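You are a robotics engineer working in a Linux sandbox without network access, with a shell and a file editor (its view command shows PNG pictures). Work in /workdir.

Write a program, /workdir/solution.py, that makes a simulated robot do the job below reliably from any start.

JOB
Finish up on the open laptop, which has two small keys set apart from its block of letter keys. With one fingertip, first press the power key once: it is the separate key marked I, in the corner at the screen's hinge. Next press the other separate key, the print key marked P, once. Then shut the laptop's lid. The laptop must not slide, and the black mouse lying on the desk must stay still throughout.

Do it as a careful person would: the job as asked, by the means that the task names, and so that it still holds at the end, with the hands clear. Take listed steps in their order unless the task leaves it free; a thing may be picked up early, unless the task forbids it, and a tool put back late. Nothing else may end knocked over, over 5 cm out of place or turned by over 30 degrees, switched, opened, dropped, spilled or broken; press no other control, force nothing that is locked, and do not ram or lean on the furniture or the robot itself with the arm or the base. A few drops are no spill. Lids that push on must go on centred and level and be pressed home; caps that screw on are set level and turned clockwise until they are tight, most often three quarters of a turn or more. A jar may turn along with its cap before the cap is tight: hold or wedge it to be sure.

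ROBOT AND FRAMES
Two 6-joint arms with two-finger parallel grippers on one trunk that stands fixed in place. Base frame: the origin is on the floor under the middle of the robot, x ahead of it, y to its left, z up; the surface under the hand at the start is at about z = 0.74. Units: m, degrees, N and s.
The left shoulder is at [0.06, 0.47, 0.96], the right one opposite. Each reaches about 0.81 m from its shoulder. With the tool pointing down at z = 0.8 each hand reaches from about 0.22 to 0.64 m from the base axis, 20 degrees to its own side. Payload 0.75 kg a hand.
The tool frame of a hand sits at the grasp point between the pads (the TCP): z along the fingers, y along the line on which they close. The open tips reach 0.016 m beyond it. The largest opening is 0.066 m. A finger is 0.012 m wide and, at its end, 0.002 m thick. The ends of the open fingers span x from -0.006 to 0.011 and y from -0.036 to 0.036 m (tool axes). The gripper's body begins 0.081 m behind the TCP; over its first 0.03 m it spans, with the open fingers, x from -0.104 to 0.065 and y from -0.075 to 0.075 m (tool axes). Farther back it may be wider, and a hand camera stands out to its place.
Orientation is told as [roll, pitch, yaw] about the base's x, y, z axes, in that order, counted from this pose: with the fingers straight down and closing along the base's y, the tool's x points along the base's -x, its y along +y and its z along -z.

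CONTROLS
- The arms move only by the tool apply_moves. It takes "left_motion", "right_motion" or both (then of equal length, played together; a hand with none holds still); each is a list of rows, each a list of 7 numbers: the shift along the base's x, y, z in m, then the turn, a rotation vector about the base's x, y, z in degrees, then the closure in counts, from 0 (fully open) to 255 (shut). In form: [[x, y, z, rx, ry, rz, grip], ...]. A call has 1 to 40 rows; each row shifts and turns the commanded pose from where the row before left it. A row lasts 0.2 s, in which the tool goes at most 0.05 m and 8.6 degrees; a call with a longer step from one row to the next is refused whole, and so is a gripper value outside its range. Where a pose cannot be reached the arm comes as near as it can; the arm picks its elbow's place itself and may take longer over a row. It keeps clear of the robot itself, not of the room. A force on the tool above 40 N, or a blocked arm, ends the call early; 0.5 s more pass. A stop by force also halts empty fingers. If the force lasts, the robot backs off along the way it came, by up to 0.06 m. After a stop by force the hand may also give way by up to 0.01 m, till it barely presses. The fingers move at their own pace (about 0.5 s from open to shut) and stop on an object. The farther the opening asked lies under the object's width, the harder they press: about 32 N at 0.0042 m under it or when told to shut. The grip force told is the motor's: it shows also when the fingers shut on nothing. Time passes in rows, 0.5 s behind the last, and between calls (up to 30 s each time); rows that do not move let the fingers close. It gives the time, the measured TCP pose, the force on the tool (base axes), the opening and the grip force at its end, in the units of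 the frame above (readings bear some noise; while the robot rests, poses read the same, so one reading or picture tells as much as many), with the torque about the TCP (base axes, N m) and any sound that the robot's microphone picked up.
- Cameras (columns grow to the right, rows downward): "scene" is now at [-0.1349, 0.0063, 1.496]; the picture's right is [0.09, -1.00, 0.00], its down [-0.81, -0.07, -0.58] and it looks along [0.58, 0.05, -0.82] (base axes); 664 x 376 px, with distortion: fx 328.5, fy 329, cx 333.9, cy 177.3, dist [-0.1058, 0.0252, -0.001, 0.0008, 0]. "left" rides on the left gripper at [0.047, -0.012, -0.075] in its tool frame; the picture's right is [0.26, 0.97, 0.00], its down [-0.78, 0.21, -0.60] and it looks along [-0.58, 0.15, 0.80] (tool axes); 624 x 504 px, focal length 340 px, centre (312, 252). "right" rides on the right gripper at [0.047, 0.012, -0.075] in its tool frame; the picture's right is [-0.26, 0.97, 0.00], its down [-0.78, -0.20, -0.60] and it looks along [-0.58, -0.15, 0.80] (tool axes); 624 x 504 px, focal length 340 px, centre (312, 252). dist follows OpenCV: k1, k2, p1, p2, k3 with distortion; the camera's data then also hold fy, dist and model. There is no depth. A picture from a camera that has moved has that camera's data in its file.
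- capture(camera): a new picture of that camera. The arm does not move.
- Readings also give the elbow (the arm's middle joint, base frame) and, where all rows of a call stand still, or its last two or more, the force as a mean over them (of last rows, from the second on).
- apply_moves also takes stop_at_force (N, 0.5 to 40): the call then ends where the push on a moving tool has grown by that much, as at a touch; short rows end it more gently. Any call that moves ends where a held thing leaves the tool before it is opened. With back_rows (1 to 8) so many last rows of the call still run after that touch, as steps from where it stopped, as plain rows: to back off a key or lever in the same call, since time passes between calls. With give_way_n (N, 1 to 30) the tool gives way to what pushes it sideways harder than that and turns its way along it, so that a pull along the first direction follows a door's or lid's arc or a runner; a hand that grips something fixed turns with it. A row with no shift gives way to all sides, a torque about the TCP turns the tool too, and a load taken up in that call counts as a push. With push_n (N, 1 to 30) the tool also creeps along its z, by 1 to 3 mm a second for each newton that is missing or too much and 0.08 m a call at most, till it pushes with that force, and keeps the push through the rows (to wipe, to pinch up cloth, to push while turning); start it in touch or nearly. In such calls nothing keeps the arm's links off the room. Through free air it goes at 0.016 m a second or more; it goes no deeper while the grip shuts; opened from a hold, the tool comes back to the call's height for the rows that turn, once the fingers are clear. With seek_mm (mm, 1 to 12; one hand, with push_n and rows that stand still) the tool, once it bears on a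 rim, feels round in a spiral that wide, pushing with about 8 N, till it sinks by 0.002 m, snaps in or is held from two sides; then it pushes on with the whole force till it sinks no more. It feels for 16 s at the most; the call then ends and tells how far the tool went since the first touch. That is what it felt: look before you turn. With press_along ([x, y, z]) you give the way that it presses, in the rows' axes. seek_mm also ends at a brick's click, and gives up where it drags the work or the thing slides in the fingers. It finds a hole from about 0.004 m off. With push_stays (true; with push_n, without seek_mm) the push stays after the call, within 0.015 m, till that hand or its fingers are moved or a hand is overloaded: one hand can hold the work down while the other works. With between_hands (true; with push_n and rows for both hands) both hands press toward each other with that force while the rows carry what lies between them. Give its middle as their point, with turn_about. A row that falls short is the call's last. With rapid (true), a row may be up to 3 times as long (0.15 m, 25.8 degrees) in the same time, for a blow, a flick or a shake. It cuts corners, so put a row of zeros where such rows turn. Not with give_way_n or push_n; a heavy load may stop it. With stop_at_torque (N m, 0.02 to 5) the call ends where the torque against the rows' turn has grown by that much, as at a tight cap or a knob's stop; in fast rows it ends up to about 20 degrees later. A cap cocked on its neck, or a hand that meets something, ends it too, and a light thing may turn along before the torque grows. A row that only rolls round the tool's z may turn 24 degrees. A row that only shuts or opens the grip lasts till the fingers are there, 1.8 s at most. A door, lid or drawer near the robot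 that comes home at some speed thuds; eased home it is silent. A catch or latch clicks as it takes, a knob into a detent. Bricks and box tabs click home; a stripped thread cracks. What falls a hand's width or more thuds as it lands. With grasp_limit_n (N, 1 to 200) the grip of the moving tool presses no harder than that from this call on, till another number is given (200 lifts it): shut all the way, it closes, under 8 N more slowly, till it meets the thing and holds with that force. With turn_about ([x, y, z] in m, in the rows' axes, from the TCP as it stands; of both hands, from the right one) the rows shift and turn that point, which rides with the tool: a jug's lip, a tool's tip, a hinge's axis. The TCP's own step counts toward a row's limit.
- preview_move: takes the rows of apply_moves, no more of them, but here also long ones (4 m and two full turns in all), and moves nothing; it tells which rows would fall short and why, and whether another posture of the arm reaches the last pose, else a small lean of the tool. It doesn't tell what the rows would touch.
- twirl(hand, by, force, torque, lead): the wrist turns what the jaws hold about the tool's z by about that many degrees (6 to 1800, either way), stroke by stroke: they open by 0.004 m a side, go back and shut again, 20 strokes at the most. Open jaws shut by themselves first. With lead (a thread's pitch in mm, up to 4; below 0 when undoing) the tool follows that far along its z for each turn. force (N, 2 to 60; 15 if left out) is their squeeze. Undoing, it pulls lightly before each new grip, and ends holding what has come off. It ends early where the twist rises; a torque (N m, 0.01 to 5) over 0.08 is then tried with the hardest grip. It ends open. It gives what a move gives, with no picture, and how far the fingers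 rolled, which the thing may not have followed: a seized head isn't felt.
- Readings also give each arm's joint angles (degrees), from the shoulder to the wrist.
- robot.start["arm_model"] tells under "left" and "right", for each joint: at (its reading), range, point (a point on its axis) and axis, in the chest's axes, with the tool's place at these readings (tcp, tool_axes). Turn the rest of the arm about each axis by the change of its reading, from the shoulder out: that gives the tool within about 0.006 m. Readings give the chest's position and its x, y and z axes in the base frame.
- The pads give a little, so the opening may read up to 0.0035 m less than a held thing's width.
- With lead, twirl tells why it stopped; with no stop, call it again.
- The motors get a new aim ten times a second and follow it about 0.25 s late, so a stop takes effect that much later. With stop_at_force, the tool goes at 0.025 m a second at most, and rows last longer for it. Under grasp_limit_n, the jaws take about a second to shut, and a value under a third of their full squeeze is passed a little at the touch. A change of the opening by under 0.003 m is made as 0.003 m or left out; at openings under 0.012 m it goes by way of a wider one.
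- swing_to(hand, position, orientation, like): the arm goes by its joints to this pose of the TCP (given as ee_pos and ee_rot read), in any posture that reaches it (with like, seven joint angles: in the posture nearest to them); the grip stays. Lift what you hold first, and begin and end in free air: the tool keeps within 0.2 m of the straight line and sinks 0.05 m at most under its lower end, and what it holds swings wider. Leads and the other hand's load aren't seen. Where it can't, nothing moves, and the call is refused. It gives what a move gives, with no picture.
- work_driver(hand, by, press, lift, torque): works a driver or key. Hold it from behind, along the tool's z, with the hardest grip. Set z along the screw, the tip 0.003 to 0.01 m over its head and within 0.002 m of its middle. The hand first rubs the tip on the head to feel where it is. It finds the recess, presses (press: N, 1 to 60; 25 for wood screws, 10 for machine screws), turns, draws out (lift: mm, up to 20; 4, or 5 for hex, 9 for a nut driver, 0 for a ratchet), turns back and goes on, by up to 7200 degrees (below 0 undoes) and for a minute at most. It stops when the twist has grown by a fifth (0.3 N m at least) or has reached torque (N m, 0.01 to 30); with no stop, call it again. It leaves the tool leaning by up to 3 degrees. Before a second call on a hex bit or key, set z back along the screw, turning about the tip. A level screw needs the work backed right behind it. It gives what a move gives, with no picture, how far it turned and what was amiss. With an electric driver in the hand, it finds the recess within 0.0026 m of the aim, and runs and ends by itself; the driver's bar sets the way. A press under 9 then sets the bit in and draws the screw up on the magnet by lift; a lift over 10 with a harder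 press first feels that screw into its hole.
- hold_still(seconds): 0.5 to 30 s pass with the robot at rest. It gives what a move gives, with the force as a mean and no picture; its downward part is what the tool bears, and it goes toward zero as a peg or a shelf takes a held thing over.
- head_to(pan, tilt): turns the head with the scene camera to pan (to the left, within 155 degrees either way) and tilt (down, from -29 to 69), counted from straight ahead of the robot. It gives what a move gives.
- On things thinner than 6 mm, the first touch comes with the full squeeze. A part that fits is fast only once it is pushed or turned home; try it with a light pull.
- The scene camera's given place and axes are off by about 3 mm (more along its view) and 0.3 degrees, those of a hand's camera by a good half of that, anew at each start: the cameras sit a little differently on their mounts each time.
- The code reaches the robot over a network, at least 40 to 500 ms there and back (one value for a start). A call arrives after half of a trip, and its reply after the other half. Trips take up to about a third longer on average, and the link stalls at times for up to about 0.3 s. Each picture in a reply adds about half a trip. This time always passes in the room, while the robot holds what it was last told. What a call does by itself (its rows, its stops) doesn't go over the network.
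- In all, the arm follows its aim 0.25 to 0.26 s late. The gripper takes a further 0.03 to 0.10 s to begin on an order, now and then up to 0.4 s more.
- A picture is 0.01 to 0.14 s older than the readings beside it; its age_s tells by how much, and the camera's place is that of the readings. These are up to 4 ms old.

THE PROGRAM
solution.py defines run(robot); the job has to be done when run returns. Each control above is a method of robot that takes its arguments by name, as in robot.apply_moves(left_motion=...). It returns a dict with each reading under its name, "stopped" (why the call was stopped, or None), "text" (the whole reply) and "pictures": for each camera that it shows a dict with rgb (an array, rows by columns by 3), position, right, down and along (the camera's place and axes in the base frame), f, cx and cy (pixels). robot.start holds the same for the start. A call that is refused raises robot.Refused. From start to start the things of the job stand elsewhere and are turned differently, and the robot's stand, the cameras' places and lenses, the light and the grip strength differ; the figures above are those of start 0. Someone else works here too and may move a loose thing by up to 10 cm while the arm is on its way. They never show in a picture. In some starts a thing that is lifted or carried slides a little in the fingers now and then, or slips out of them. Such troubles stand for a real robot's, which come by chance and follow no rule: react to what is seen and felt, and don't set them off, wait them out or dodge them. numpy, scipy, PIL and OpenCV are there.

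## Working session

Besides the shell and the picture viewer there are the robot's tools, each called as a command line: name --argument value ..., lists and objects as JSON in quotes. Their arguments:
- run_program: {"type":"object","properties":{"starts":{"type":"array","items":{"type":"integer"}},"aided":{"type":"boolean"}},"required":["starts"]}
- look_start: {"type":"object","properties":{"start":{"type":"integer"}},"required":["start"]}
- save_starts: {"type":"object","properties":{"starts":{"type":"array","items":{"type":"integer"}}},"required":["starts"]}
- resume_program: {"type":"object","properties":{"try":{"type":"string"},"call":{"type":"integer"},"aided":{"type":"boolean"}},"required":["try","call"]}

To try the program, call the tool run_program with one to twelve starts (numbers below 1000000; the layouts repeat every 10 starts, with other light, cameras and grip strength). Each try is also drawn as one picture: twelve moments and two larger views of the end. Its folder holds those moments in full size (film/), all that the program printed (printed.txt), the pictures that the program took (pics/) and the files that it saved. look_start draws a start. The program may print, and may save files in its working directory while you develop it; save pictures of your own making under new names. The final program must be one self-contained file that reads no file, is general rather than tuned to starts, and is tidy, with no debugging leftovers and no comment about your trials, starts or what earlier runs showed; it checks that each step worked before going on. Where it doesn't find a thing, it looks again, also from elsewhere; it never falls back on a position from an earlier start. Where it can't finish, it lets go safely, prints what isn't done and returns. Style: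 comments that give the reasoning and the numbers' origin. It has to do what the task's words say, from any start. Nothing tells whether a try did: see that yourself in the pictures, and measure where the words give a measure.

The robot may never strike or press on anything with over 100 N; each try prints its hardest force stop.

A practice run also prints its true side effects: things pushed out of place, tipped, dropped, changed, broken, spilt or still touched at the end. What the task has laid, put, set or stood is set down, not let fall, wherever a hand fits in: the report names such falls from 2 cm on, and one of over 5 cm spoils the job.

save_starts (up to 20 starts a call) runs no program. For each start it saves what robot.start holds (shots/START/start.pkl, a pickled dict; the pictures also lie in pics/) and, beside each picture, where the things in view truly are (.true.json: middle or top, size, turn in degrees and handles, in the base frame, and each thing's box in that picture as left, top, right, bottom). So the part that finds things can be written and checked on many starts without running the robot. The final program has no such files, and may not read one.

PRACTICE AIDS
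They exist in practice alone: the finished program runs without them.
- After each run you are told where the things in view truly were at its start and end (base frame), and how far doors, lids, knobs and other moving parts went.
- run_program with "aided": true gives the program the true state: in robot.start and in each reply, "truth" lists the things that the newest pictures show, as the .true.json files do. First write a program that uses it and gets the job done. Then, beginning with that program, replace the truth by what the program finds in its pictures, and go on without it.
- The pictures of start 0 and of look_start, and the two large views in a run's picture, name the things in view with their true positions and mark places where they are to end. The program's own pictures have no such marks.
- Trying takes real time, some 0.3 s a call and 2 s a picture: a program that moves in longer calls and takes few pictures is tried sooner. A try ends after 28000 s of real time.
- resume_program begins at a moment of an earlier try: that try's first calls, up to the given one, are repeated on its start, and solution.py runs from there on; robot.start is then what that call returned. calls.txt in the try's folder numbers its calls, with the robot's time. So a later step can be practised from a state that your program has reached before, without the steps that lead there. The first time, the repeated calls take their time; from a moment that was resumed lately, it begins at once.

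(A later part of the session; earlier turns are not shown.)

View /workdir/dev/t.png

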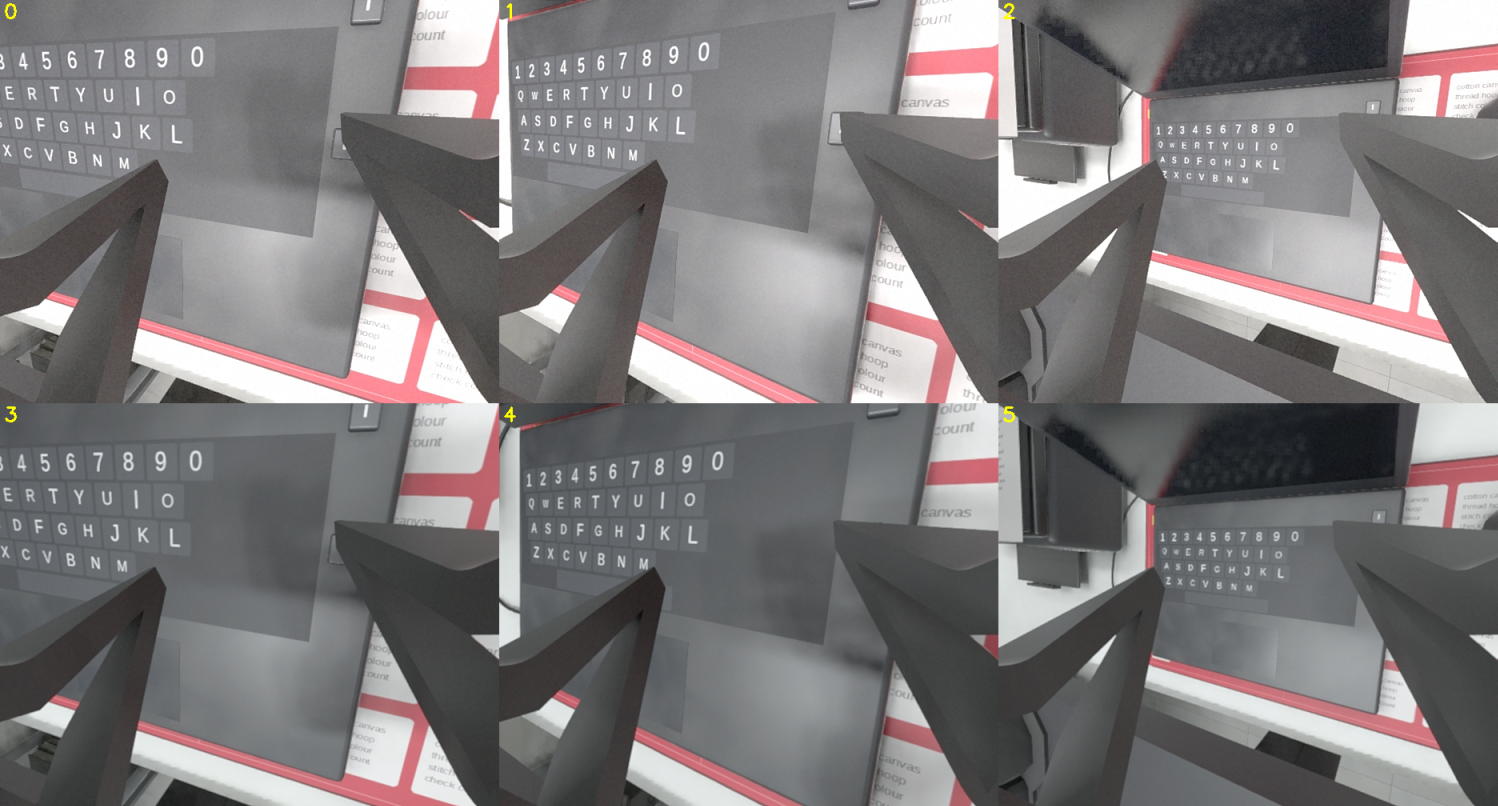

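```bash
cd /workdir && wc -l dev/main.py dev/wrap.py && cat dev/main.py
```

```text
  613 dev/main.py
   54 dev/wrap.py
  667 total
"""Press a laptop's power key, then its print key, then shut its lid.

The scene camera finds the laptop to a few millimetres.  The arms' readings are
off by more than a key is wide, so each hand is then guided by its own camera,
which takes its true place from the white glyphs on the keys.  One fingertip of
the right hand presses the keys; one hand takes the lid's edge between its open
fingers and leads it down.

Lengths are in metres, angles in degrees, poses are 4x4 matrices.  The laptop's
frame has its origin in the middle of the deck, x toward the hinge, y to the
user's left and z up.
"""
import cv2
import numpy as np
from numpy.linalg import inv, norm
from scipy.ndimage import map_coordinates
from scipy.optimize import least_squares
from scipy.spatial import cKDTree
from scipy.spatial.transform import Rotation

# The laptop's build, in its own frame.  Where it stands is found from pictures.
DECK_Z = 0.759  # desk at 0.74, plus the mat, plus a 16 mm body
HALF_DEPTH, HALF_WIDTH = 0.122, 0.172
HINGE = np.array([0.119, 0.0, 0.005])
LID_LENGTH, LID_THICKNESS = 0.240, 0.0075
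LID_UPRIGHT = 100  # a working angle of the screen; only the middle of a search
POWER_KEY = np.array([0.092, -0.150, 0.003])  # the middles of the keys' tops
PRINT_KEY = np.array([0.0303, -0.150, 0.003])
LETTERS = [[0.0733 - 0.022 * row, 0.1486 - 0.0045 * row - 0.0234 * col, -0.001]
           for row, count in enumerate((10, 9, 9, 7)) for col in range(count)]
GLYPHS = np.array(LETTERS + [POWER_KEY, PRINT_KEY])

# The open finger on the tool's +y side: the end of its outline as the hand's
# camera sees it, and the point of it that touches things (tool axes).
FINGER = np.array([[10.5, 50.0, -5.0], [8.1, 33.9, 16.6], [-2.2, 33.6, 15.8], [-10.6, 36.1, -5.0]]) / 1000
FINGERTIP = np.array([-0.001, 0.0345, 0.016])
FINGERS_DOWN = np.diag([-1.0, 1.0, -1.0])
UP = np.array([0.0, 0.0, 1.0])

# How far the glyphs may lie from where a hand's camera expects them: 6 degrees
# of error in the readings at 0.4 m, plus some millimetres; and, once the camera
# has been located, less than the pitch of the keys.
FIRST_SIGHT, FOLLOWING = 0.07, 0.018
ATTEMPTS = 4  # at each step of the job


class Trouble(Exception):
    """Something is not as it should be; the step has to begin anew."""


# ---------------------------------------------------------------- geometry

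def pose(rotation=np.eye(3), position=(0, 0, 0)):
    matrix = np.eye(4)
    matrix[:3, :3], matrix[:3, 3] = rotation, position
    return matrix


def turn(axes, degrees):
    return Rotation.from_euler(axes, degrees, degrees=True).as_matrix()


def spin(vector):
    """The rotation by a rotation vector in radians."""
    return Rotation.from_rotvec(vector).as_matrix()


def carry(frame, points):
    return np.asarray(points, float) @ frame[:3, :3].T + frame[:3, 3]


def shifted(frame, shift):
    return pose(frame[:3, :3], frame[:3, 3] + shift)


def placed(rotation, point, where):
    """The pose of that rotation which puts the tool's `point` at `where`."""
    return pose(rotation, where - rotation @ point)


def on_lid(angle, radius, y, behind=LID_THICKNESS):
    """A point of the lid's back, in the laptop's frame; angle 0 is shut."""
    c, s = np.cos(np.radians(angle)), np.sin(np.radians(angle))
    return HINGE + [behind * s - radius * c, y, behind * c + radius * s]


# ---------------------------------------------------------------- pictures

def camera_pose(picture):
    axes = np.array([picture["right"], picture["down"], picture["along"]]).T
    return pose(Rotation.from_matrix(axes).as_matrix(), picture["position"])


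def project(picture, camera, points):
    """The pixels at which a camera in that pose shows the points (OpenCV's lens model)."""
    local = carry(inv(camera), points)
    depth = np.maximum(local[..., 2], 1e-3)
    x, y = np.clip(local[..., 0] / depth, -2, 2), np.clip(local[..., 1] / depth, -2, 2)
    k1, k2, p1, p2, k3 = picture.get("dist", (0,) * 5)
    r2 = x * x + y * y
    k = 1 + r2 * (k1 + r2 * (k2 + r2 * k3))
    u = x * k + 2 * p1 * x * y + p2 * (r2 + 2 * x * x)
    v = y * k + 2 * p2 * x * y + p1 * (r2 + 2 * y * y)
    return np.stack([picture["f"] * u + picture["cx"] - 0.5,
                     picture.get("fy", picture["f"]) * v + picture["cy"] - 0.5], -1)


def plan_view(picture, camera, image, xs, ys):
    """The image redrawn as if the plane z = 0 were seen from straight above."""
    x, y = np.meshgrid(xs, ys, indexing="ij")
    pixels = project(picture, camera, np.stack([x, y, 0 * x], -1)).astype(np.float32)
    return cv2.remap(image.astype(np.float32), pixels[..., 0], pixels[..., 1], cv2.INTER_LINEAR)


def brightness(picture):
    """Logarithmic, so that contrasts don't depend on the light; the 20 keeps grain out of the blacks."""
    return np.log(picture["rgb"].max(2).astype(np.float32) + 20)


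def sample(image, pixels):
    return map_coordinates(image, [pixels[..., 1], pixels[..., 0]], order=1, cval=np.nan)


def search_desk(picture, around, span, yaws, cell):
    """The best (score, yaw, frame) of a dark slab with a block of light glyphs, within span of around."""
    # The slab's front face shows as 7 mm more of it; the side of the hinge is
    # left out, since the dark screen rises there.
    xs = np.arange(-HALF_DEPTH - 0.03, HALF_DEPTH - 0.005, cell)
    ys = np.arange(-HALF_WIDTH - 0.02, HALF_WIDTH + 0.02, cell)
    x, y = np.meshgrid(xs, ys, indexing="ij")

    def detail(image):
        """Keeps what has about the size of a glyph."""
        return cv2.GaussianBlur(image, (0, 0), 0.002 / cell) - cv2.GaussianBlur(image, (0, 0), 0.009 / cell)

    outside = np.maximum(-HALF_DEPTH - 0.007 - x, abs(y) - HALF_WIDTH)
    slab = np.clip(outside / cell + 0.5, 0, 1).astype(np.float32)
    dots = sum(np.exp(-((x - gx) ** 2 + (y - gy) ** 2) / (2 * 0.004 ** 2)) for gx, gy, _ in GLYPHS)
    (top, bottom), (left, right) = np.searchsorted(xs, [-0.01, 0.09]), np.searchsorted(ys, [-0.16, 0.16])
    dots = detail(dots.astype(np.float32))[top:bottom, left:right]

    n = int(span / cell)
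    wide_x, wide_y = (v[0] + cell * np.arange(-n, len(v) + n) for v in (xs, ys))
    image, found = brightness(picture), []
    for yaw in yaws:
        frame = pose(turn("z", yaw), around)
        plan = plan_view(picture, inv(frame) @ camera_pose(picture), image, wide_x, wide_y)
        block = detail(plan)[top:bottom + 2 * n, left:right + 2 * n]
        score = (cv2.matchTemplate(plan, slab, cv2.TM_CCOEFF_NORMED)
                 + cv2.matchTemplate(block, dots, cv2.TM_CCOEFF_NORMED)) / 2
        row, col = np.unravel_index(score.argmax(), score.shape)
        found.append((score.max(), yaw, frame @ pose(position=[(row - n) * cell, (col - n) * cell, 0])))
    return max(found, key=lambda entry: entry[0])


def open_laptop_in(picture):
    """The laptop's frame if the scene picture shows its keys, else None."""
    # Coarsely over all that the arms reach, then finely.  A dark slab without
    # the glyphs can score one half at most.
    _, yaw, frame = search_desk(picture, [0.42, 0.0, DECK_Z], 0.35, range(-45, 46, 3), 0.004)
    score, _, frame = search_desk(picture, frame[:3, 3], 0.012, yaw + np.arange(-2.5, 2.6, 0.5), 0.001)
    return frame if score > 0.65 else None


def finger_outlines(picture, mount):
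    return [project(picture, mount, FINGER * [1, side, 1]) for side in (-1, 1)]


def clear_of_fingers(picture, mount):
    """True at the pixels that the hand's own fingers don't cover."""
    mask = np.zeros(picture["rgb"].shape[:2], np.uint8)
    for upper, a, b, lower in finger_outlines(picture, mount):
        corners = np.array([a + 20 * (upper - a), a, b, b + 20 * (lower - b)]).astype(np.int32)
        cv2.fillPoly(mask, [corners], 1)
    return cv2.dilate(mask, np.ones((7, 7), np.uint8)) == 0


def fit_mount(pictures, mount):
    """Shifts a hand camera's given place until the fingers' outlines fit those in its pictures."""
    # The dark fingers stay put while the background changes, so the brightest
    # of several pictures shows their whole outline.
    picture = pictures[0]
    image = cv2.GaussianBlur(np.max([p["rgb"].max(2) for p in pictures], 0).astype(np.float32), (0, 0), 1.0)
    points, outward = [], []
    for side, outline in zip((-1, 1), finger_outlines(picture, mount)):
        corners = FINGER * [1, side, 1]
        for i in range(3):
            along = (outline[i + 1] - outline[i]) / norm(outline[i + 1] - outline[i])
            points += list(np.linspace(corners[i], corners[i + 1], 14)[2:-2])
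            outward += [side * np.array([-along[1], along[0]])] * 10
    # Over three times the mount's stated error in steps of 1 mm, then in steps of 0.2 mm.
    for span, count, width in ((0.009, 19, 3.0), (0.001, 11, 1.0)):
        shifts = np.stack(np.meshgrid(*[np.linspace(-span, span, count)] * 3), -1).reshape(-1, 1, 3)
        pixels, across = project(picture, mount, points - shifts), width * np.array(outward)
        contrast = (sample(image, pixels + across) - sample(image, pixels - across)).mean(1)
        mount = shifted(mount, shifts[contrast.argmax(), 0])
    return mount


def find_marks(picture, camera, clear, margin):
    """The middles of light marks of a glyph's size (4 to 16 mm) on the deck's plane."""
    cell = 0.0005
    xs = np.arange(-0.01 - margin, 0.105 + margin, cell)
    ys = np.arange(-0.165 - margin, 0.165 + margin, cell)
    grey = plan_view(picture, camera, picture["rgb"].mean(2), xs, ys)
    seen = plan_view(picture, camera, clear, xs, ys) > 0.99
    if not seen.any():
        return np.empty((0, 3))
    grey = cv2.GaussianBlur(np.where(seen, grey, np.median(grey[seen])), (0, 0), 0.8)
    seen = cv2.erode(seen.astype(np.uint8), np.ones((3, 3), np.uint8)) > 0
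    # An opening wider than any stroke leaves the ground; a mark is half again as bright.
    ground = cv2.blur(cv2.morphologyEx(grey, cv2.MORPH_OPEN, np.ones((17, 17), np.uint8)), (5, 5))
    lift = (grey - ground) / (ground + 15)
    _, labels, boxes, _ = cv2.connectedComponentsWithStats((lift > 0.3).astype(np.uint8))
    marks = []
    for label, (col, row, width, height, area) in enumerate(boxes):
        box = np.s_[row:row + height, col:col + width]
        if label == 0 or not (8 <= height <= 32 and width <= 32 and area >= 12):
            continue
        mark = np.where(labels[box] == label, lift[box], 0)
        if mark.max() < 0.5 or not seen[box][mark > 0].all():
            continue
        # Glyphs are centred on their keys by their boxes, not by their ink.
        rows, cols = np.nonzero(mark > 0.5 * np.percentile(mark[mark > 0], 90))
        marks.append([xs[row] + cell * (rows.min() + rows.max()) / 2,
                      ys[col] + cell * (cols.min() + cols.max()) / 2, 0.0])
    return np.array(marks).reshape(-1, 3)


def pair_glyphs(picture, camera, pixels, gate):
    """The glyphs that have a mark within gate (m) of them, and those marks' pixels."""
    gap, nearest = cKDTree(pixels).query(project(picture, camera, GLYPHS))
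    glyphs = np.nonzero(gap * abs(carry(inv(camera), GLYPHS)[:, 2]) / picture["f"] < gate)[0]
    return glyphs, pixels[nearest[glyphs]]


def fit_camera(picture, start, points, pixels, stiffness):
    """The pose that shows points at pixels; a turn from start costs stiffness pixels a radian."""
    def moved(v):
        return pose(spin(v[:3]) @ start[:3, :3], start[:3, 3] + v[3:])

    def misses(v):
        return np.r_[(project(picture, moved(v), points) - pixels).ravel(), stiffness * v[:3]]

    return moved(least_squares(misses, np.zeros(6), loss="soft_l1", x_scale=[1, 1, 1, 0.15, 0.15, 0.15]).x)


def settle_camera(picture, camera, pixels, stiffness):
    """Pairs and fits by turns, from a third of the keys' pitch down; gives the pose and the glyphs that fit."""
    fitted = camera
    for gate in (0.008, 0.005, 0.002):
        glyphs, seen = pair_glyphs(picture, fitted, pixels, gate)
        if len(glyphs) < 4:
            return camera, glyphs[:0]
        fitted = fit_camera(picture, camera, GLYPHS[glyphs], seen, stiffness)
    return fitted, pair_glyphs(picture, fitted, pixels, 0.0015)[0]


def glyphs_in_view(picture, camera, clear):
    corners = GLYPHS[:, None] + 0.007 * np.array([[1, 1, 0], [1, -1, 0], [-1, 1, 0], [-1, -1, 0]])
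    return sample(clear.astype(float), project(picture, camera, corners)).min(1) > 0.99


def locate_camera(picture, guess, clear, reach):
    """A hand camera's true pose in the laptop's frame, or None if the glyphs aren't within reach of the guess."""
    marks = find_marks(picture, guess, clear, reach)
    if len(marks) < 4:
        return None
    # Any mark may be any glyph.  The letters form a grid, so shifts by a whole
    # key score nearly as well as the right one: the best six are fitted in full.
    first = reach > FOLLOWING
    tree, guesses = cKDTree(marks[:, :2]), []
    for yaw in range(-9, 10, 3) if first else [0]:
        model = (GLYPHS @ turn("z", yaw).T)[:, :2]
        shifts = (marks[:, None, :2] - model).reshape(-1, 2)
        shifts = shifts[norm(shifts, axis=1) < reach]
        scores = np.exp(-(tree.query(model + shifts[:, None])[0] / 0.005) ** 2).sum(1)
        guesses += [(score, yaw, shift) for score, shift in zip(scores, shifts)]
    pixels, taken, fits = project(picture, guess, marks), [], [(None, [])]
    for _, yaw, shift in sorted(guesses, key=lambda entry: -entry[0]):
        if len(taken) < 6 and all(norm(shift - other) > 0.012 for other in taken):
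            taken.append(shift)
            start = inv(pose(turn("z", yaw), [*shift, 0])) @ guess
            fits.append(settle_camera(picture, start, pixels, 10 if first else 60))
    camera, glyphs = max(fits, key=lambda fit: len(fit[1]))
    if len(glyphs) < (20 if first else 4):
        return None
    # The two separate keys lie off the grid, so they expose a fit that is a key out.
    in_view = glyphs_in_view(picture, camera, clear)
    matched = np.isin(np.arange(len(GLYPHS)), glyphs)
    keys_agree = matched[-2:].any() or not (first or in_view[-2:].any())
    return camera if keys_agree and (matched & in_view).sum() >= 0.7 * in_view.sum() else None


def lid_angle_in(picture, camera, clear):
    """The angle of the open lid, from its dark top edge against the lighter room, or None."""
    image = np.where(clear, brightness(picture), np.nan)
    angles, scores = LID_UPRIGHT + np.arange(-15, 15, 0.1), []
    for angle in angles:
        edge, beyond = (project(picture, camera, [on_lid(a, LID_LENGTH, y) for y in np.linspace(-0.16, 0.16, 80)])
                        for a in (angle, angle + 1))
        along = (edge[-1] - edge[0]) / norm(edge[-1] - edge[0])
        across = np.array([along[1], -along[0]])
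        across *= 2 * np.sign(across @ (beyond - edge).mean(0))
        # Capped, so that only a step along most of the edge counts.
        step = np.clip(sample(image, edge + across) - sample(image, edge - across), -0.5, 0.5)
        scores.append(np.nansum(step) / max(np.isfinite(step).sum(), 20))
    return angles[np.argmax(scores)] if max(scores) > 0.2 else None


def screen_is_lit(picture, camera):
    """Whether the foot of the screen is brighter than the deck before it; for a hand over the power key."""
    image = brightness(picture)
    screen = [on_lid(LID_UPRIGHT, r, y, 0.0) for r in np.linspace(0.025, 0.06, 8) for y in np.linspace(-0.14, 0, 20)]
    deck = [[0.1, y, 0.0] for y in np.linspace(-0.13, 0, 20)]
    screen, deck = (np.nanmedian(sample(image, project(picture, camera, points))) for points in (screen, deck))
    return screen > deck


# ---------------------------------------------------------------- the arms

class Hand:
    """One arm, its fingers always open.  `aim` is the commanded pose, `read` the pose as its motors tell it."""

    def __init__(self, robot, side):
        self.robot, self.side = robot, side
        self.sign = 1 if side == "left" else -1
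        self.model = robot.start["arm_model"][side]
        self.shoulder = np.add(self.model["point"][1], robot.start["chest position"])
        self.clicks = 0
        self.take_readings(robot.start)
        self.aim = self.read
        self.mount = inv(self.read) @ camera_pose(robot.start["pictures"][side])

    def take_readings(self, reply):
        self.read = pose(turn("xyz", reply[f"{self.side}_ee_rot"]) @ FINGERS_DOWN, reply[f"{self.side}_ee_pos"])
        self.force = reply[f"{self.side}_wrist_force"]
        self.swivel = reply[f"{self.side}_joint angles"][0]

    def listen(self, reply):
        self.clicks += sum(line.count("click") for line in reply["text"].splitlines() if line.startswith("heard"))

    def picture(self):
        reply = self.robot.capture(camera=self.side)
        self.listen(reply)
        return reply["pictures"][self.side]

    def move(self, *poses, step=0.03):
        """Goes straight through the poses, by at most step and 7.5 degrees a row (the limit is 8.6)."""
        rows, last = [], self.aim
        for target in poses:
            shift = target[:3, 3] - last[:3, 3]
            twist = Rotation.from_matrix(target[:3, :3] @ last[:3, :3].T).as_rotvec(degrees=True)
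            count = max(1, int(np.ceil(max(norm(shift) / step, norm(twist) / 7.5))))
            rows += [[*(shift / count).tolist(), *(twist / count).tolist(), 0]] * count
            last = target
        for first in range(0, len(rows), 40):
            reply = self.robot.apply_moves(**{f"{self.side}_motion": rows[first:first + 40]})
            self.listen(reply)
            self.take_readings(reply)
            if reply["stopped"]:
                self.aim = self.read
                raise Trouble(f"the {self.side} arm was stopped ({reply['stopped']})")
        self.aim = last

    def shoulder_axis(self):
        """The axis of the second joint, which the first one carries round."""
        first, second = np.array(self.model["axis"][:2])
        return spin(np.radians(self.swivel - self.model["at"][0]) * first) @ second

    def nod_direction(self):
        """The way that the fingertip goes in a nod, for each unit of rise."""
        way = np.cross(self.shoulder_axis(), carry(self.aim, FINGERTIP) - self.shoulder)
        return way / way[2]

    def nod(self, *rises):
        """Brings the fingertip to these heights over its present one, a row each, by the shoulder alone.

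        In a straight move several joints stick and let go by turns, and the tip
        wanders by millimetres.  With one joint moving, it keeps to one line.
        """
        axis = self.shoulder_axis()
        per_metre = axis / np.cross(axis, carry(self.aim, FINGERTIP) - self.shoulder)[2]
        self.move(*[placed(spin(per_metre * rise), self.shoulder, self.shoulder) @ self.aim for rise in rises],
                  step=0.049)

    def reaches(self, tool):
        """Whether the wrist gets there with the elbow still a little bent."""
        _, shoulder, _, elbow, _, wrist, _ = np.array(self.model["point"])
        centre = carry(tool, [0, 0, -norm(wrist - self.model["tcp"])])
        return norm(centre - self.shoulder) < 0.96 * (norm(elbow - shoulder) + norm(wrist - elbow))

    def park_pose(self, yaw=0):
        """Near its own shoulder, high over the desk and out of the scene camera's way."""
        return pose(turn("z", yaw) @ FINGERS_DOWN, self.shoulder + [0.18, -0.16 * self.sign, 0.16])

    def park(self):
        """Straight up until the fingers are above an upright lid, then aside."""
        raised = shifted(self.aim, UP * max(0.0, DECK_Z + LID_LENGTH + 0.08 - self.aim[2, 3]))
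        # The wrist may be round by half a turn, and has to unwind the way it came.
        yaw = Rotation.from_matrix(self.aim[:3, :3] @ FINGERS_DOWN).as_euler("zyx", degrees=True)[0]
        yaw = (yaw + 135) % 360 - 135 if self.side == "right" else yaw
        self.move(raised, self.park_pose(yaw / 2), self.park_pose())


class Guide:
    """Knows where a hand truly is in the laptop's frame, and steers one of its fingertips there."""

    def __init__(self, hand, laptop, fingertip):
        self.hand, self.laptop, self.fingertip = hand, laptop, fingertip
        self.mount = hand.mount  # where the camera truly sits on the tool
        self.correction = inv(laptop)  # from the tool's pose as read to its true one

    def tool(self):
        return self.correction @ self.hand.read

    def camera(self):
        return self.tool() @ self.mount

    def tip(self):
        return carry(self.tool(), self.fingertip)

    def look(self, reach=FOLLOWING):
        """Takes a picture and renews the correction; the laptop is lost if the glyphs don't fit."""
        picture = self.hand.picture()
        clear = clear_of_fingers(picture, self.mount)
        # Close to the deck few glyphs may be in view; over so short a way the readings will do.
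        if self.tip()[2] > 0.03 or glyphs_in_view(picture, self.camera(), clear).sum() >= 6:
            camera = locate_camera(picture, self.camera(), clear, reach)
            if camera is None:
                raise Trouble("the keys are not where they were last seen")
            self.correction = camera @ inv(self.hand.read @ self.mount)
        return picture

    def aim_for(self, where, rotation=None):
        """The command that takes the fingertip to `where`, if the arm trails it as it does now."""
        axes, aim = self.laptop[:3, :3], self.hand.aim
        change = np.eye(3) if rotation is None else axes @ rotation @ self.tool()[:3, :3].T @ axes.T
        return placed(change @ aim[:3, :3], self.fingertip, carry(aim, self.fingertip) + axes @ (where - self.tip()))

    def steer(self, where, rotation=None, reach=FOLLOWING):
        self.hand.move(self.aim_for(where, rotation), step=0.015)
        return self.look(reach)


def find_laptop(robot):
    """Looks with the head as it stands, then straight ahead, to both sides and farther out."""
    for head in (None, (0, 48), (25, 48), (-25, 48), (0, 35)):
        if head:
            robot.head_to(pan=head[0], tilt=head[1])
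        laptop = open_laptop_in(robot.capture(camera="scene")["pictures"]["scene"])
        if laptop is not None:
            return laptop
    raise Trouble("no open laptop is in sight")


def elsewhere(attempt):
    """A shift that gives each new attempt another point of view."""
    return np.array([[0, 0, 0], [-0.02, 0.04, 0], [-0.03, -0.03, 0.02], [0, 0.02, -0.03]][attempt % 4])


# ---------------------------------------------------------------- the keys

# The hand is turned round, so that its slim side faces the screen, leans away
# from the screen by 25 degrees, and is rolled so that the idle finger passes
# 14 mm (66 mm x sin 12) above the letter keys.
PRESS_TURN = turn("xyz", [12, -25, 12]) @ turn("z", 180) @ FINGERS_DOWN
HOVER = 0.002  # the stroke begins this far over the key
# It ends this far under the key's top: 3 mm of travel, 3 mm for error in the
# tip's height, and 4 mm, which the soft joints turn into about 3 N.
STROKE = 0.010


class KeyPresser:
    def __init__(self, hand):
        self.hand = hand
        self.guide = None

    def find_keys(self, attempt):
        """Brings the hand from its parking place to a view of the whole keyboard."""
        hand = self.hand
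        guide = Guide(hand, find_laptop(hand.robot), FINGERTIP)
        pictures = [hand.picture()]
        for yaw in (45, 90, 135):
            hand.move(hand.park_pose(yaw))
            pictures.append(hand.picture())
        hand.move(guide.laptop @ placed(PRESS_TURN, FINGERTIP, POWER_KEY + [-0.07, 0, 0.27] + elsewhere(attempt)))
        guide.mount = fit_mount(pictures + [hand.picture()], hand.mount)
        guide.look(FIRST_SIGHT)
        self.guide = guide

    def hover(self, key):
        """Brings the fingertip just over the key; gives the picture from there."""
        hand, guide = self.hand, self.guide
        # The upper places lie back from the screen.  The last steps all go down,
        # so that the joints' slack is taken up before the stroke.
        guide.steer(key + [-0.04, 0, 0.14], PRESS_TURN, FIRST_SIGHT)
        offset = np.zeros(3)
        for _ in range(3):
            guide.steer(key + [-0.012, 0, 0.075])
            for height in (0.045, 0.028, 0.018):
                slant = guide.laptop[:3, :3].T @ hand.nod_direction()
                guide.steer(key + slant * 0.018 + UP * (height - 0.018) - offset)
            hand.nod(*np.linspace(0, key[2] + HOVER - guide.tip()[2], 6)[1:])
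            picture = guide.look()
            miss = guide.tip() - key - slant * (guide.tip() - key)[2]
            if norm(miss) < 0.0035:  # a quarter of the key's width
                return picture
            offset += miss
            hand.nod(0.02, 0.04)
        raise Trouble("the fingertip does not come to rest over the key")

    def stroke(self, key):
        """Down and up once.  Both are brisk: a key that dwells near its switching point may bounce."""
        hand, before = self.hand, self.hand.clicks
        try:
            hand.nod(key[2] - STROKE - self.guide.tip()[2])
            # The key switches a little before it clicks, so it isn't let go half pressed.
            for _ in range(4):
                if hand.clicks == before:
                    hand.nod(-0.003)
        finally:
            # The shoulder's friction swallows about 20 mm of a reversal.
            hand.nod(0.035, 0.055)

    def press(self, key, attempt):
        if self.guide is None:
            self.find_keys(attempt)
        picture = self.hover(key)
        self.stroke(key)


# ---------------------------------------------------------------- the lid

PUSH_RADIUS = LID_LENGTH - 0.035  # the far fingertip stays on the lid even with 2 cm of error
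RUN_UP = 9  # degrees behind the lid: that puts its edge midway between the fingers


class LidCloser:
    def __init__(self, hand, laptop):
        self.hand = hand
        self.guide = Guide(hand, laptop, FINGERTIP * [1, hand.sign, 1])
        # As upright and as near the lid's middle as the arm's length allows.
        holds = [(lean, hand.sign * y) for lean in (10, 15, 20, 25, 30) for y in (0.04, 0.07, 0.10)]
        for self.lean, self.y in holds:
            if hand.reaches(shifted(laptop @ self.tool_at(LID_UPRIGHT + RUN_UP), 0.04 * UP)):
                break

    def tool_at(self, angle, drawn_back=0.0):
        """The pose with the far fingertip on the lid's back at that angle, the near one before its edge."""
        hand = self.hand
        # The fingers point away from the shoulder for reach, and straight down toward the end.
        axis = np.cross(HINGE - carry(inv(self.guide.laptop), hand.shoulder), UP)
        lean = np.radians(self.lean) * np.clip((angle - 20) / 70, 0, 1)
        rotation = spin(axis / norm(axis) * lean) @ turn("z", -90 * hand.sign) @ FINGERS_DOWN
        return placed(rotation, self.guide.fingertip + [0, 0, drawn_back], on_lid(angle, PUSH_RADIUS, self.y))

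    def survey(self, attempt):
        """From above and before the lid, where both the keys and its edge are in view; gives its angle."""
        view = shifted(self.tool_at(LID_UPRIGHT + RUN_UP, 0.11), [-0.12, 0, 0] + elsewhere(attempt))
        self.hand.move(self.guide.laptop @ view)
        picture = self.guide.look(FIRST_SIGHT)
        angle = lid_angle_in(picture, self.guide.camera(), clear_of_fingers(picture, self.guide.mount))
        if angle is None:
            raise Trouble("the lid's edge is not in sight")
        return angle

    def follow(self, tools, step):
        self.hand.move(*[self.guide.aim_for(carry(tool, self.guide.fingertip), tool[:3, :3]) for tool in tools],
                       step=step)

    def straddle(self, angle):
        self.follow([self.tool_at(angle + RUN_UP, 0.11)], 0.03)
        self.follow([self.tool_at(angle + RUN_UP, 0.07)], 0.015)
        self.guide.look(FIRST_SIGHT)
        self.follow([self.tool_at(angle + RUN_UP)], 0.012)

    def lead_down(self, angle):
        # One degree a row (2 cm/s) until the finger bears on the lid, then two.
        angles = np.r_[np.arange(angle + RUN_UP, angle - 5, -1.0), np.arange(angle - 5, 6, -2.0)]
        self.follow([self.tool_at(a) for a in angles], 0.02)

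    def ease_home(self):
        hand, free = self.hand, self.hand.force[2]
        for _ in range(20):
            before = hand.read[2, 3]
            hand.move(shifted(hand.aim, -0.003 * UP), step=0.001)
            free = min(free, hand.force[2])
            if before - hand.read[2, 3] < 0.0015 and hand.force[2] > free + 4:
                return self.guide.tip()[2] - HINGE[2] - LID_THICKNESS
        raise Trouble("the lid does not come home")


def shut_lid(robot, hands, attempt):
    laptop = find_laptop(robot)
    closer = LidCloser(min(hands, key=lambda hand: norm(hand.shoulder - carry(laptop, HINGE))), laptop)
    angle = closer.survey(attempt)
    closer.straddle(angle)
    closer.lead_down(angle)
    closer.ease_home()
    closer.hand.park()
    robot.capture(camera="scene")


def run(robot):
    hands = left, right = Hand(robot, "left"), Hand(robot, "right")
    for hand in hands:
        hand.park()
    presser = KeyPresser(right)
    presser.press(POWER_KEY, 0)
    presser.press(PRINT_KEY, 0)
    right.park()
    shut_lid(robot, hands, 0)
```

```bash
cd /workdir && cat dev/wrap.py dev/mk.py dev/v.py dev/exp27.py dev/exp25.py dev/agg.py dev/plot.py; ls runs | tail -20
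```

```text
# ---- development wrapper
import pickle
np.set_printoptions(precision=1, suppress=True, linewidth=170)
NOTES = []
def note(*a):
    NOTES.append(' '.join(f'{x:.2f}' if isinstance(x, (float, np.floating)) else str(x) for x in a))
class Spy:
    def __init__(s, r):
        s.r = r; s.start = r.start; s.Refused = r.Refused; s.log = []; s.last = r.start
    def __getattr__(s, n):
        def call(**k):
            rep = getattr(s.r, n)(**k)
            heard = [l for l in rep['text'].split('\n') if l.startswith('heard')]
            if heard: note('   ', heard[0], 'call', len(s.log))
            if rep.get('stopped'): note('STOPPED', rep['stopped'])
            if 'time' in rep: s.last = rep
            if n == 'capture':
                rep['reading'] = {a: b for a, b in s.last.items() if a not in ('pictures', 'truth')}
                s.log.append((k['camera'], rep))
            return rep
        return call
def _tr(robot):
    T = {t['name']: t for t in robot.last.get('truth', [])}
    return 'lid %s' % T.get('laptop lid', {}).get('now') if T else ''
def _after(cls, name, fn):
    old = getattr(cls, name)
    def new(self, *a, **k):
        try: r = old(self, *a, **k)
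        except Exception as e: note('EXC in', name, repr(e)); raise
        fn(self, r, *a); return r
    setattr(cls, name, new)
_look = Guide.look
def look(self, reach=FOLLOWING):
    before = self.tip()
    r = _look(self, reach)
    note(f'#{len(self.hand.robot.log)-1} tip', self.tip() * 1e3, 'change', (self.tip() - before) * 1e3, _tr(self.hand.robot))
    return r
Guide.look = look
_after(KeyPresser, 'hover', lambda s, r, key: note('HOVER', (s.guide.tip() - key) * 1e3, 'rot', Rotation.from_matrix(s.guide.tool()[:3, :3] @ PRESS_TURN.T).as_rotvec(degrees=True)))
_after(KeyPresser, 'stroke', lambda s, r, *a: note('STROKE clicks', s.hand.clicks))
def _lid(tag):
    def f(s, r, *a):
        t = s.guide.tip() - HINGE
        note(tag, r, 'lean', s.lean, s.y, 'r', norm(t[[0, 2]]) * 1e3, 'ang', np.degrees(np.arctan2(t[2], -t[0])), 'y', t[1] * 1e3, s.hand.force, _tr(s.hand.robot))
    return f
for _n in ('survey', 'straddle', 'lead_down', 'ease_home'): _after(LidCloser, _n, _lid(_n.upper()))
_run = run
def run(robot):
    spy = Spy(robot)
    try: _run(spy)
    finally:
        pickle.dump(spy.log, open('log.pkl', 'wb')); open('notes.txt', 'w').write('\n'.join(NOTES) + '\n')
import pickle,sys
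st=[int(a) for a in sys.argv[2].split(',')]
ids=[]
for s in st:
    d=pickle.load(open(f'shots/{s}/start.pkl','rb'));ids.append(round(d['right_ee_pos'][0]+3*d['left_ee_pos'][1],4))
assert len(set(ids))==len(ids),ids
open('solution.py','w').write(open('dev/main.py').read()+open(sys.argv[1]).read()+f'STARTS={ids}\n'+open('dev/v.py').read()+open('dev/wrap.py').read())
S = dict(slow=slow(0.007))
PLAN = [[('A', dict(strokes=S, count=150, key='P', x=(-13, 13), y=(-10, 10)))]] * 4

def run(robot):
    global PRESS_TURN
    hands = left, hand = Hand(robot, "left"), Hand(robot, "right")
    for h in hands:
        h.park()
    P = KeyPresser(hand); P.find_keys(0); G = P.guide
    VARIANTS = PLAN[STARTS.index(round(robot.start['right_ee_pos'][0] + 3 * robot.start['left_ee_pos'][1], 4))]
    rng = np.random.default_rng(int(robot.start['right_ee_pos'][0] * 1e4))
    def T(n, k='now', d=np.nan): return {t['name']: t for t in robot.last.get('truth', [])}.get(n, {}).get(k, d)
    for name, opt in VARIANTS:
        PRESS_TURN = turn("xyz", opt.get('rot', [12, -25, 12])) @ turn("z", 180) @ FINGERS_DOWN
        nm = 'laptop power key' if opt.get('key') == 'I' else 'laptop print key'
        key = (POWER_KEY if opt.get('key') == 'I' else PRINT_KEY)
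        for k in range(opt['count']):
            try:
                if k % 6 == 0:
                    G.steer(key + [-0.02, 0, 0.10], PRESS_TURN, FIRST_SIGHT); G.steer(key + [0, 0, 0.06]); G.steer(key + [0, 0, 0.04])
                    robot.log[:] = robot.log[-1:]
                off = np.r_[rng.uniform(*opt['x']), rng.uniform(*opt['y']), 0] / 1000
                slant = G.laptop[:3, :3].T @ hand.nod_direction()
                for h in (0.028, 0.018): hand.move(G.aim_for(key + off + slant * 0.018 + UP * (h - 0.018)), step=0.015)
                hand.nod(*np.linspace(0, key[2] + 0.001 - G.tip()[2], 4)[1:])
                sn = list(opt['strokes'])[k % len(opt['strokes'])]
                c0, l0 = hand.clicks, T('laptop lid'); p0 = (G.tip() - key) * 1e3; stop = 0
                try: hand.nod(*opt['strokes'][sn]((G.tip() - key)[2] + 0.0028))
                except Trouble: stop = 1
                c1, deep, p1 = hand.clicks, T(nm), (G.tip() - key) * 1e3
                hand.nod(0.04, 0.075, 0.055)
                note('DAT', name, sn, *p0, *p1, deep * 1e3, c1 - c0, hand.clicks - c1, stop, l0, T('laptop lid'))
            except Trouble as e:
                note('RES trouble', e); hand.park(); P.find_keys(0); G = P.guide
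        hand.move(shifted(hand.aim, UP * 0.08))
def slow(over, step=0.001): return lambda now: np.linspace(0, -now - over, int(round((now + over) / step)) + 1)[1:]
def fast(over): return lambda now: [-now - over]

def run(robot):
    global PRESS_TURN
    hands = left, hand = Hand(robot, "left"), Hand(robot, "right")
    for h in hands:
        h.park()
    P = KeyPresser(hand); P.find_keys(0); G = P.guide
    VARIANTS = PLAN[STARTS.index(round(robot.start['right_ee_pos'][0] + 3 * robot.start['left_ee_pos'][1], 4))]
    def T(n, k='now', d=np.nan): return {t['name']: t for t in robot.last.get('truth', [])}.get(n, {}).get(k, d)
    for name, opt in VARIANTS:
        PRESS_TURN = turn("xyz", opt.get('rot', [12, -25, 12])) @ turn("z", 180) @ FINGERS_DOWN
        nm = 'laptop power key' if opt.get('key') == 'I' else 'laptop print key'
        key = (POWER_KEY if opt.get('key') == 'I' else PRINT_KEY) + np.r_[opt.get('off', [0, 0]), 0] / 1000
        strokes = opt['strokes']; logs = {k: [] for k in strokes}; where = []; dl = []; at = {k: [] for k in strokes}
        names = list(strokes); rng = np.random.default_rng(int(robot.start['right_ee_pos'][0] * 1e4))
        for block in range(opt.get('blocks', 2)):
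            rng.shuffle(names); n = 0
            try: P.hover(key)
            except Trouble as e:
                note('RES', name, 'hover failed', e); hand.park(); P.find_keys(0); G = P.guide; continue
            robot.log[:] = robot.log[-1:]
            for k in range(opt.get('count', 15)):
                sn = names[n % len(names)]; n += 1
                gap, stroke = strokes[sn]
                try:
                    # return to the start height from above
                    back = key[2] - 0.0028 + gap - G.tip()[2] if k == 0 else sunk + gap - now
                    if k == 0: hand.nod(back + 0.015, back + 0.035, back + 0.016, back + 0.006, back)
                    c0, l0, a0 = hand.clicks, T('laptop lid'), hand.aim
                    now = (G.tip() - key)[2] + 0.0028
                    hand.nod(*stroke(now))
                    extra = 0
                    for _ in range(3):
                        if hand.clicks == c0: hand.nod(-0.003); extra += 1
                    c1, deep = hand.clicks, T(nm); where.append((G.tip() - key) * 1e3); at[sn].append([now * 1e3, *where[-1]])
                    sunk = carry(a0, FINGERTIP)[2] - carry(hand.aim, FINGERTIP)[2]
                    back = sunk + strokes[names[n % len(names)]][0] - now
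                    hand.nod(0.04, max(0.06, back + 0.035), back + 0.016, back + 0.006, back)
                except Trouble:
                    logs[sn].append('S'); hand.nod(0.03, 0.05); note('stop clicks', hand.clicks - c0); break
                logs[sn].append(f"{c1 - c0}{'e' * extra}{'u' * (hand.clicks - c1)}")
                if T('laptop lid') < 104.85: dl.append(T('laptop lid') - l0)
            hand.nod(0.03, 0.06)
        for sn, log in logs.items():
            note('RES', name, sn, 'n', len(log), 'down', sum(l[0] not in '01S' for l in log), 'up', sum('u' in l for l in log), 'stop', log.count('S'),
                 'extra', sum('e' in l for l in log), 'at', np.mean(at[sn], 0), np.std(at[sn], 0), ''.join(log))
        note('RES   ', name, 'at', np.mean(where, 0), 'sd', np.std(where, 0), 'dlid %.2f' % (np.mean(dl) if dl else -1))
    hand.move(shifted(hand.aim, UP * 0.1))
def slow(over, step=0.001): return lambda now: np.linspace(0, -now - over, int(round((now + over) / step)) + 1)[1:]
def fast(over): return lambda now: [-now - over]
import sys,re,collections
A=collections.defaultdict(lambda:collections.Counter())
for f in sys.argv[1:]:
    for l in open(f+'/notes.txt'):
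        m=re.match(r'RES (.*) (\S+) n (\d+) down (\d+) up (\d+) stop (\d+) extra (\d+)',l)
        if m:
            for k in (m[2],f[-8:]+' '+m[1]):
                for n,v in zip(('n','down','up','stop','extra'),m.groups()[2:]): A[k][n]+=int(v)
        elif l.startswith('RES'): print(f[-8:],l.strip())
for k in sorted(A): print(k,dict(A[k]))
import sys,numpy as np,cv2
rows=[l.split()[1:] for f in sys.argv[1:] for l in open(f+'/notes.txt') if l.startswith('DAT')]
names=sorted({(r[0],r[1]) for r in rows}); ims=[]
for nm in names:
    D=np.array([[float(v) for v in r[2:]] for r in rows if (r[0],r[1])==nm])
    im=np.full((560,760,3),255,np.uint8); S=24
    for g in range(-15,16,5):
        cv2.line(im,(380+g*S,0),(380+g*S,560),(220,)*3); cv2.line(im,(0,280-g*S),(760,280-g*S),(220,)*3)
        cv2.putText(im,str(g),(380+g*S,555),0,.4,(0,0,0)); cv2.putText(im,str(g),(0,280-g*S),0,.4,(0,0,0))
    for x0,y0,z0,x,y,z,deep,c,u,stop,l0,l1 in D:
        col=(0,0,255) if c+u>1 else (0,160,0) if c+u==1 else (160,160,160)
        cv2.circle(im,(int(380+x*S),int(280-y*S)),5,col,-1 if deep>2.7 else 1)
        if stop: cv2.circle(im,(int(380+x*S),int(280-y*S)),9,(255,0,0),1)
    cv2.putText(im,str(nm),(30,20),0,.6,(0,0,0)); ims.append(im)
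    print(nm,len(D),'clicked',(D[:,7]>0).sum(),'multi',(D[:,7]+D[:,8]>1).sum(),'stops',D[:,9].sum())
    ok=D[:,10]<104; on=D[:,7]>0
    print('  dlid on key',(D[ok&on,11]-D[ok&on,10]).round(1),'off key',(D[ok&~on,11]-D[ok&~on,10]).round(1))
while len(ims)%2 and len(ims)>1: ims.append(ims[0]*0+255)
cv2.imwrite('/workdir/dev/t.png',np.vstack([np.hstack(ims[i:i+2]) for i in range(0,len(ims),2)]))
024_start25
024_start3
024_start31
024_start33
024_start35
024_start5
025_start1
025_start14
025_start2
025_start3
025_start4
025_start8
026_start13
026_start23
026_start3
026_start33
027_start12
027_start2
027_start22
027_start32
```

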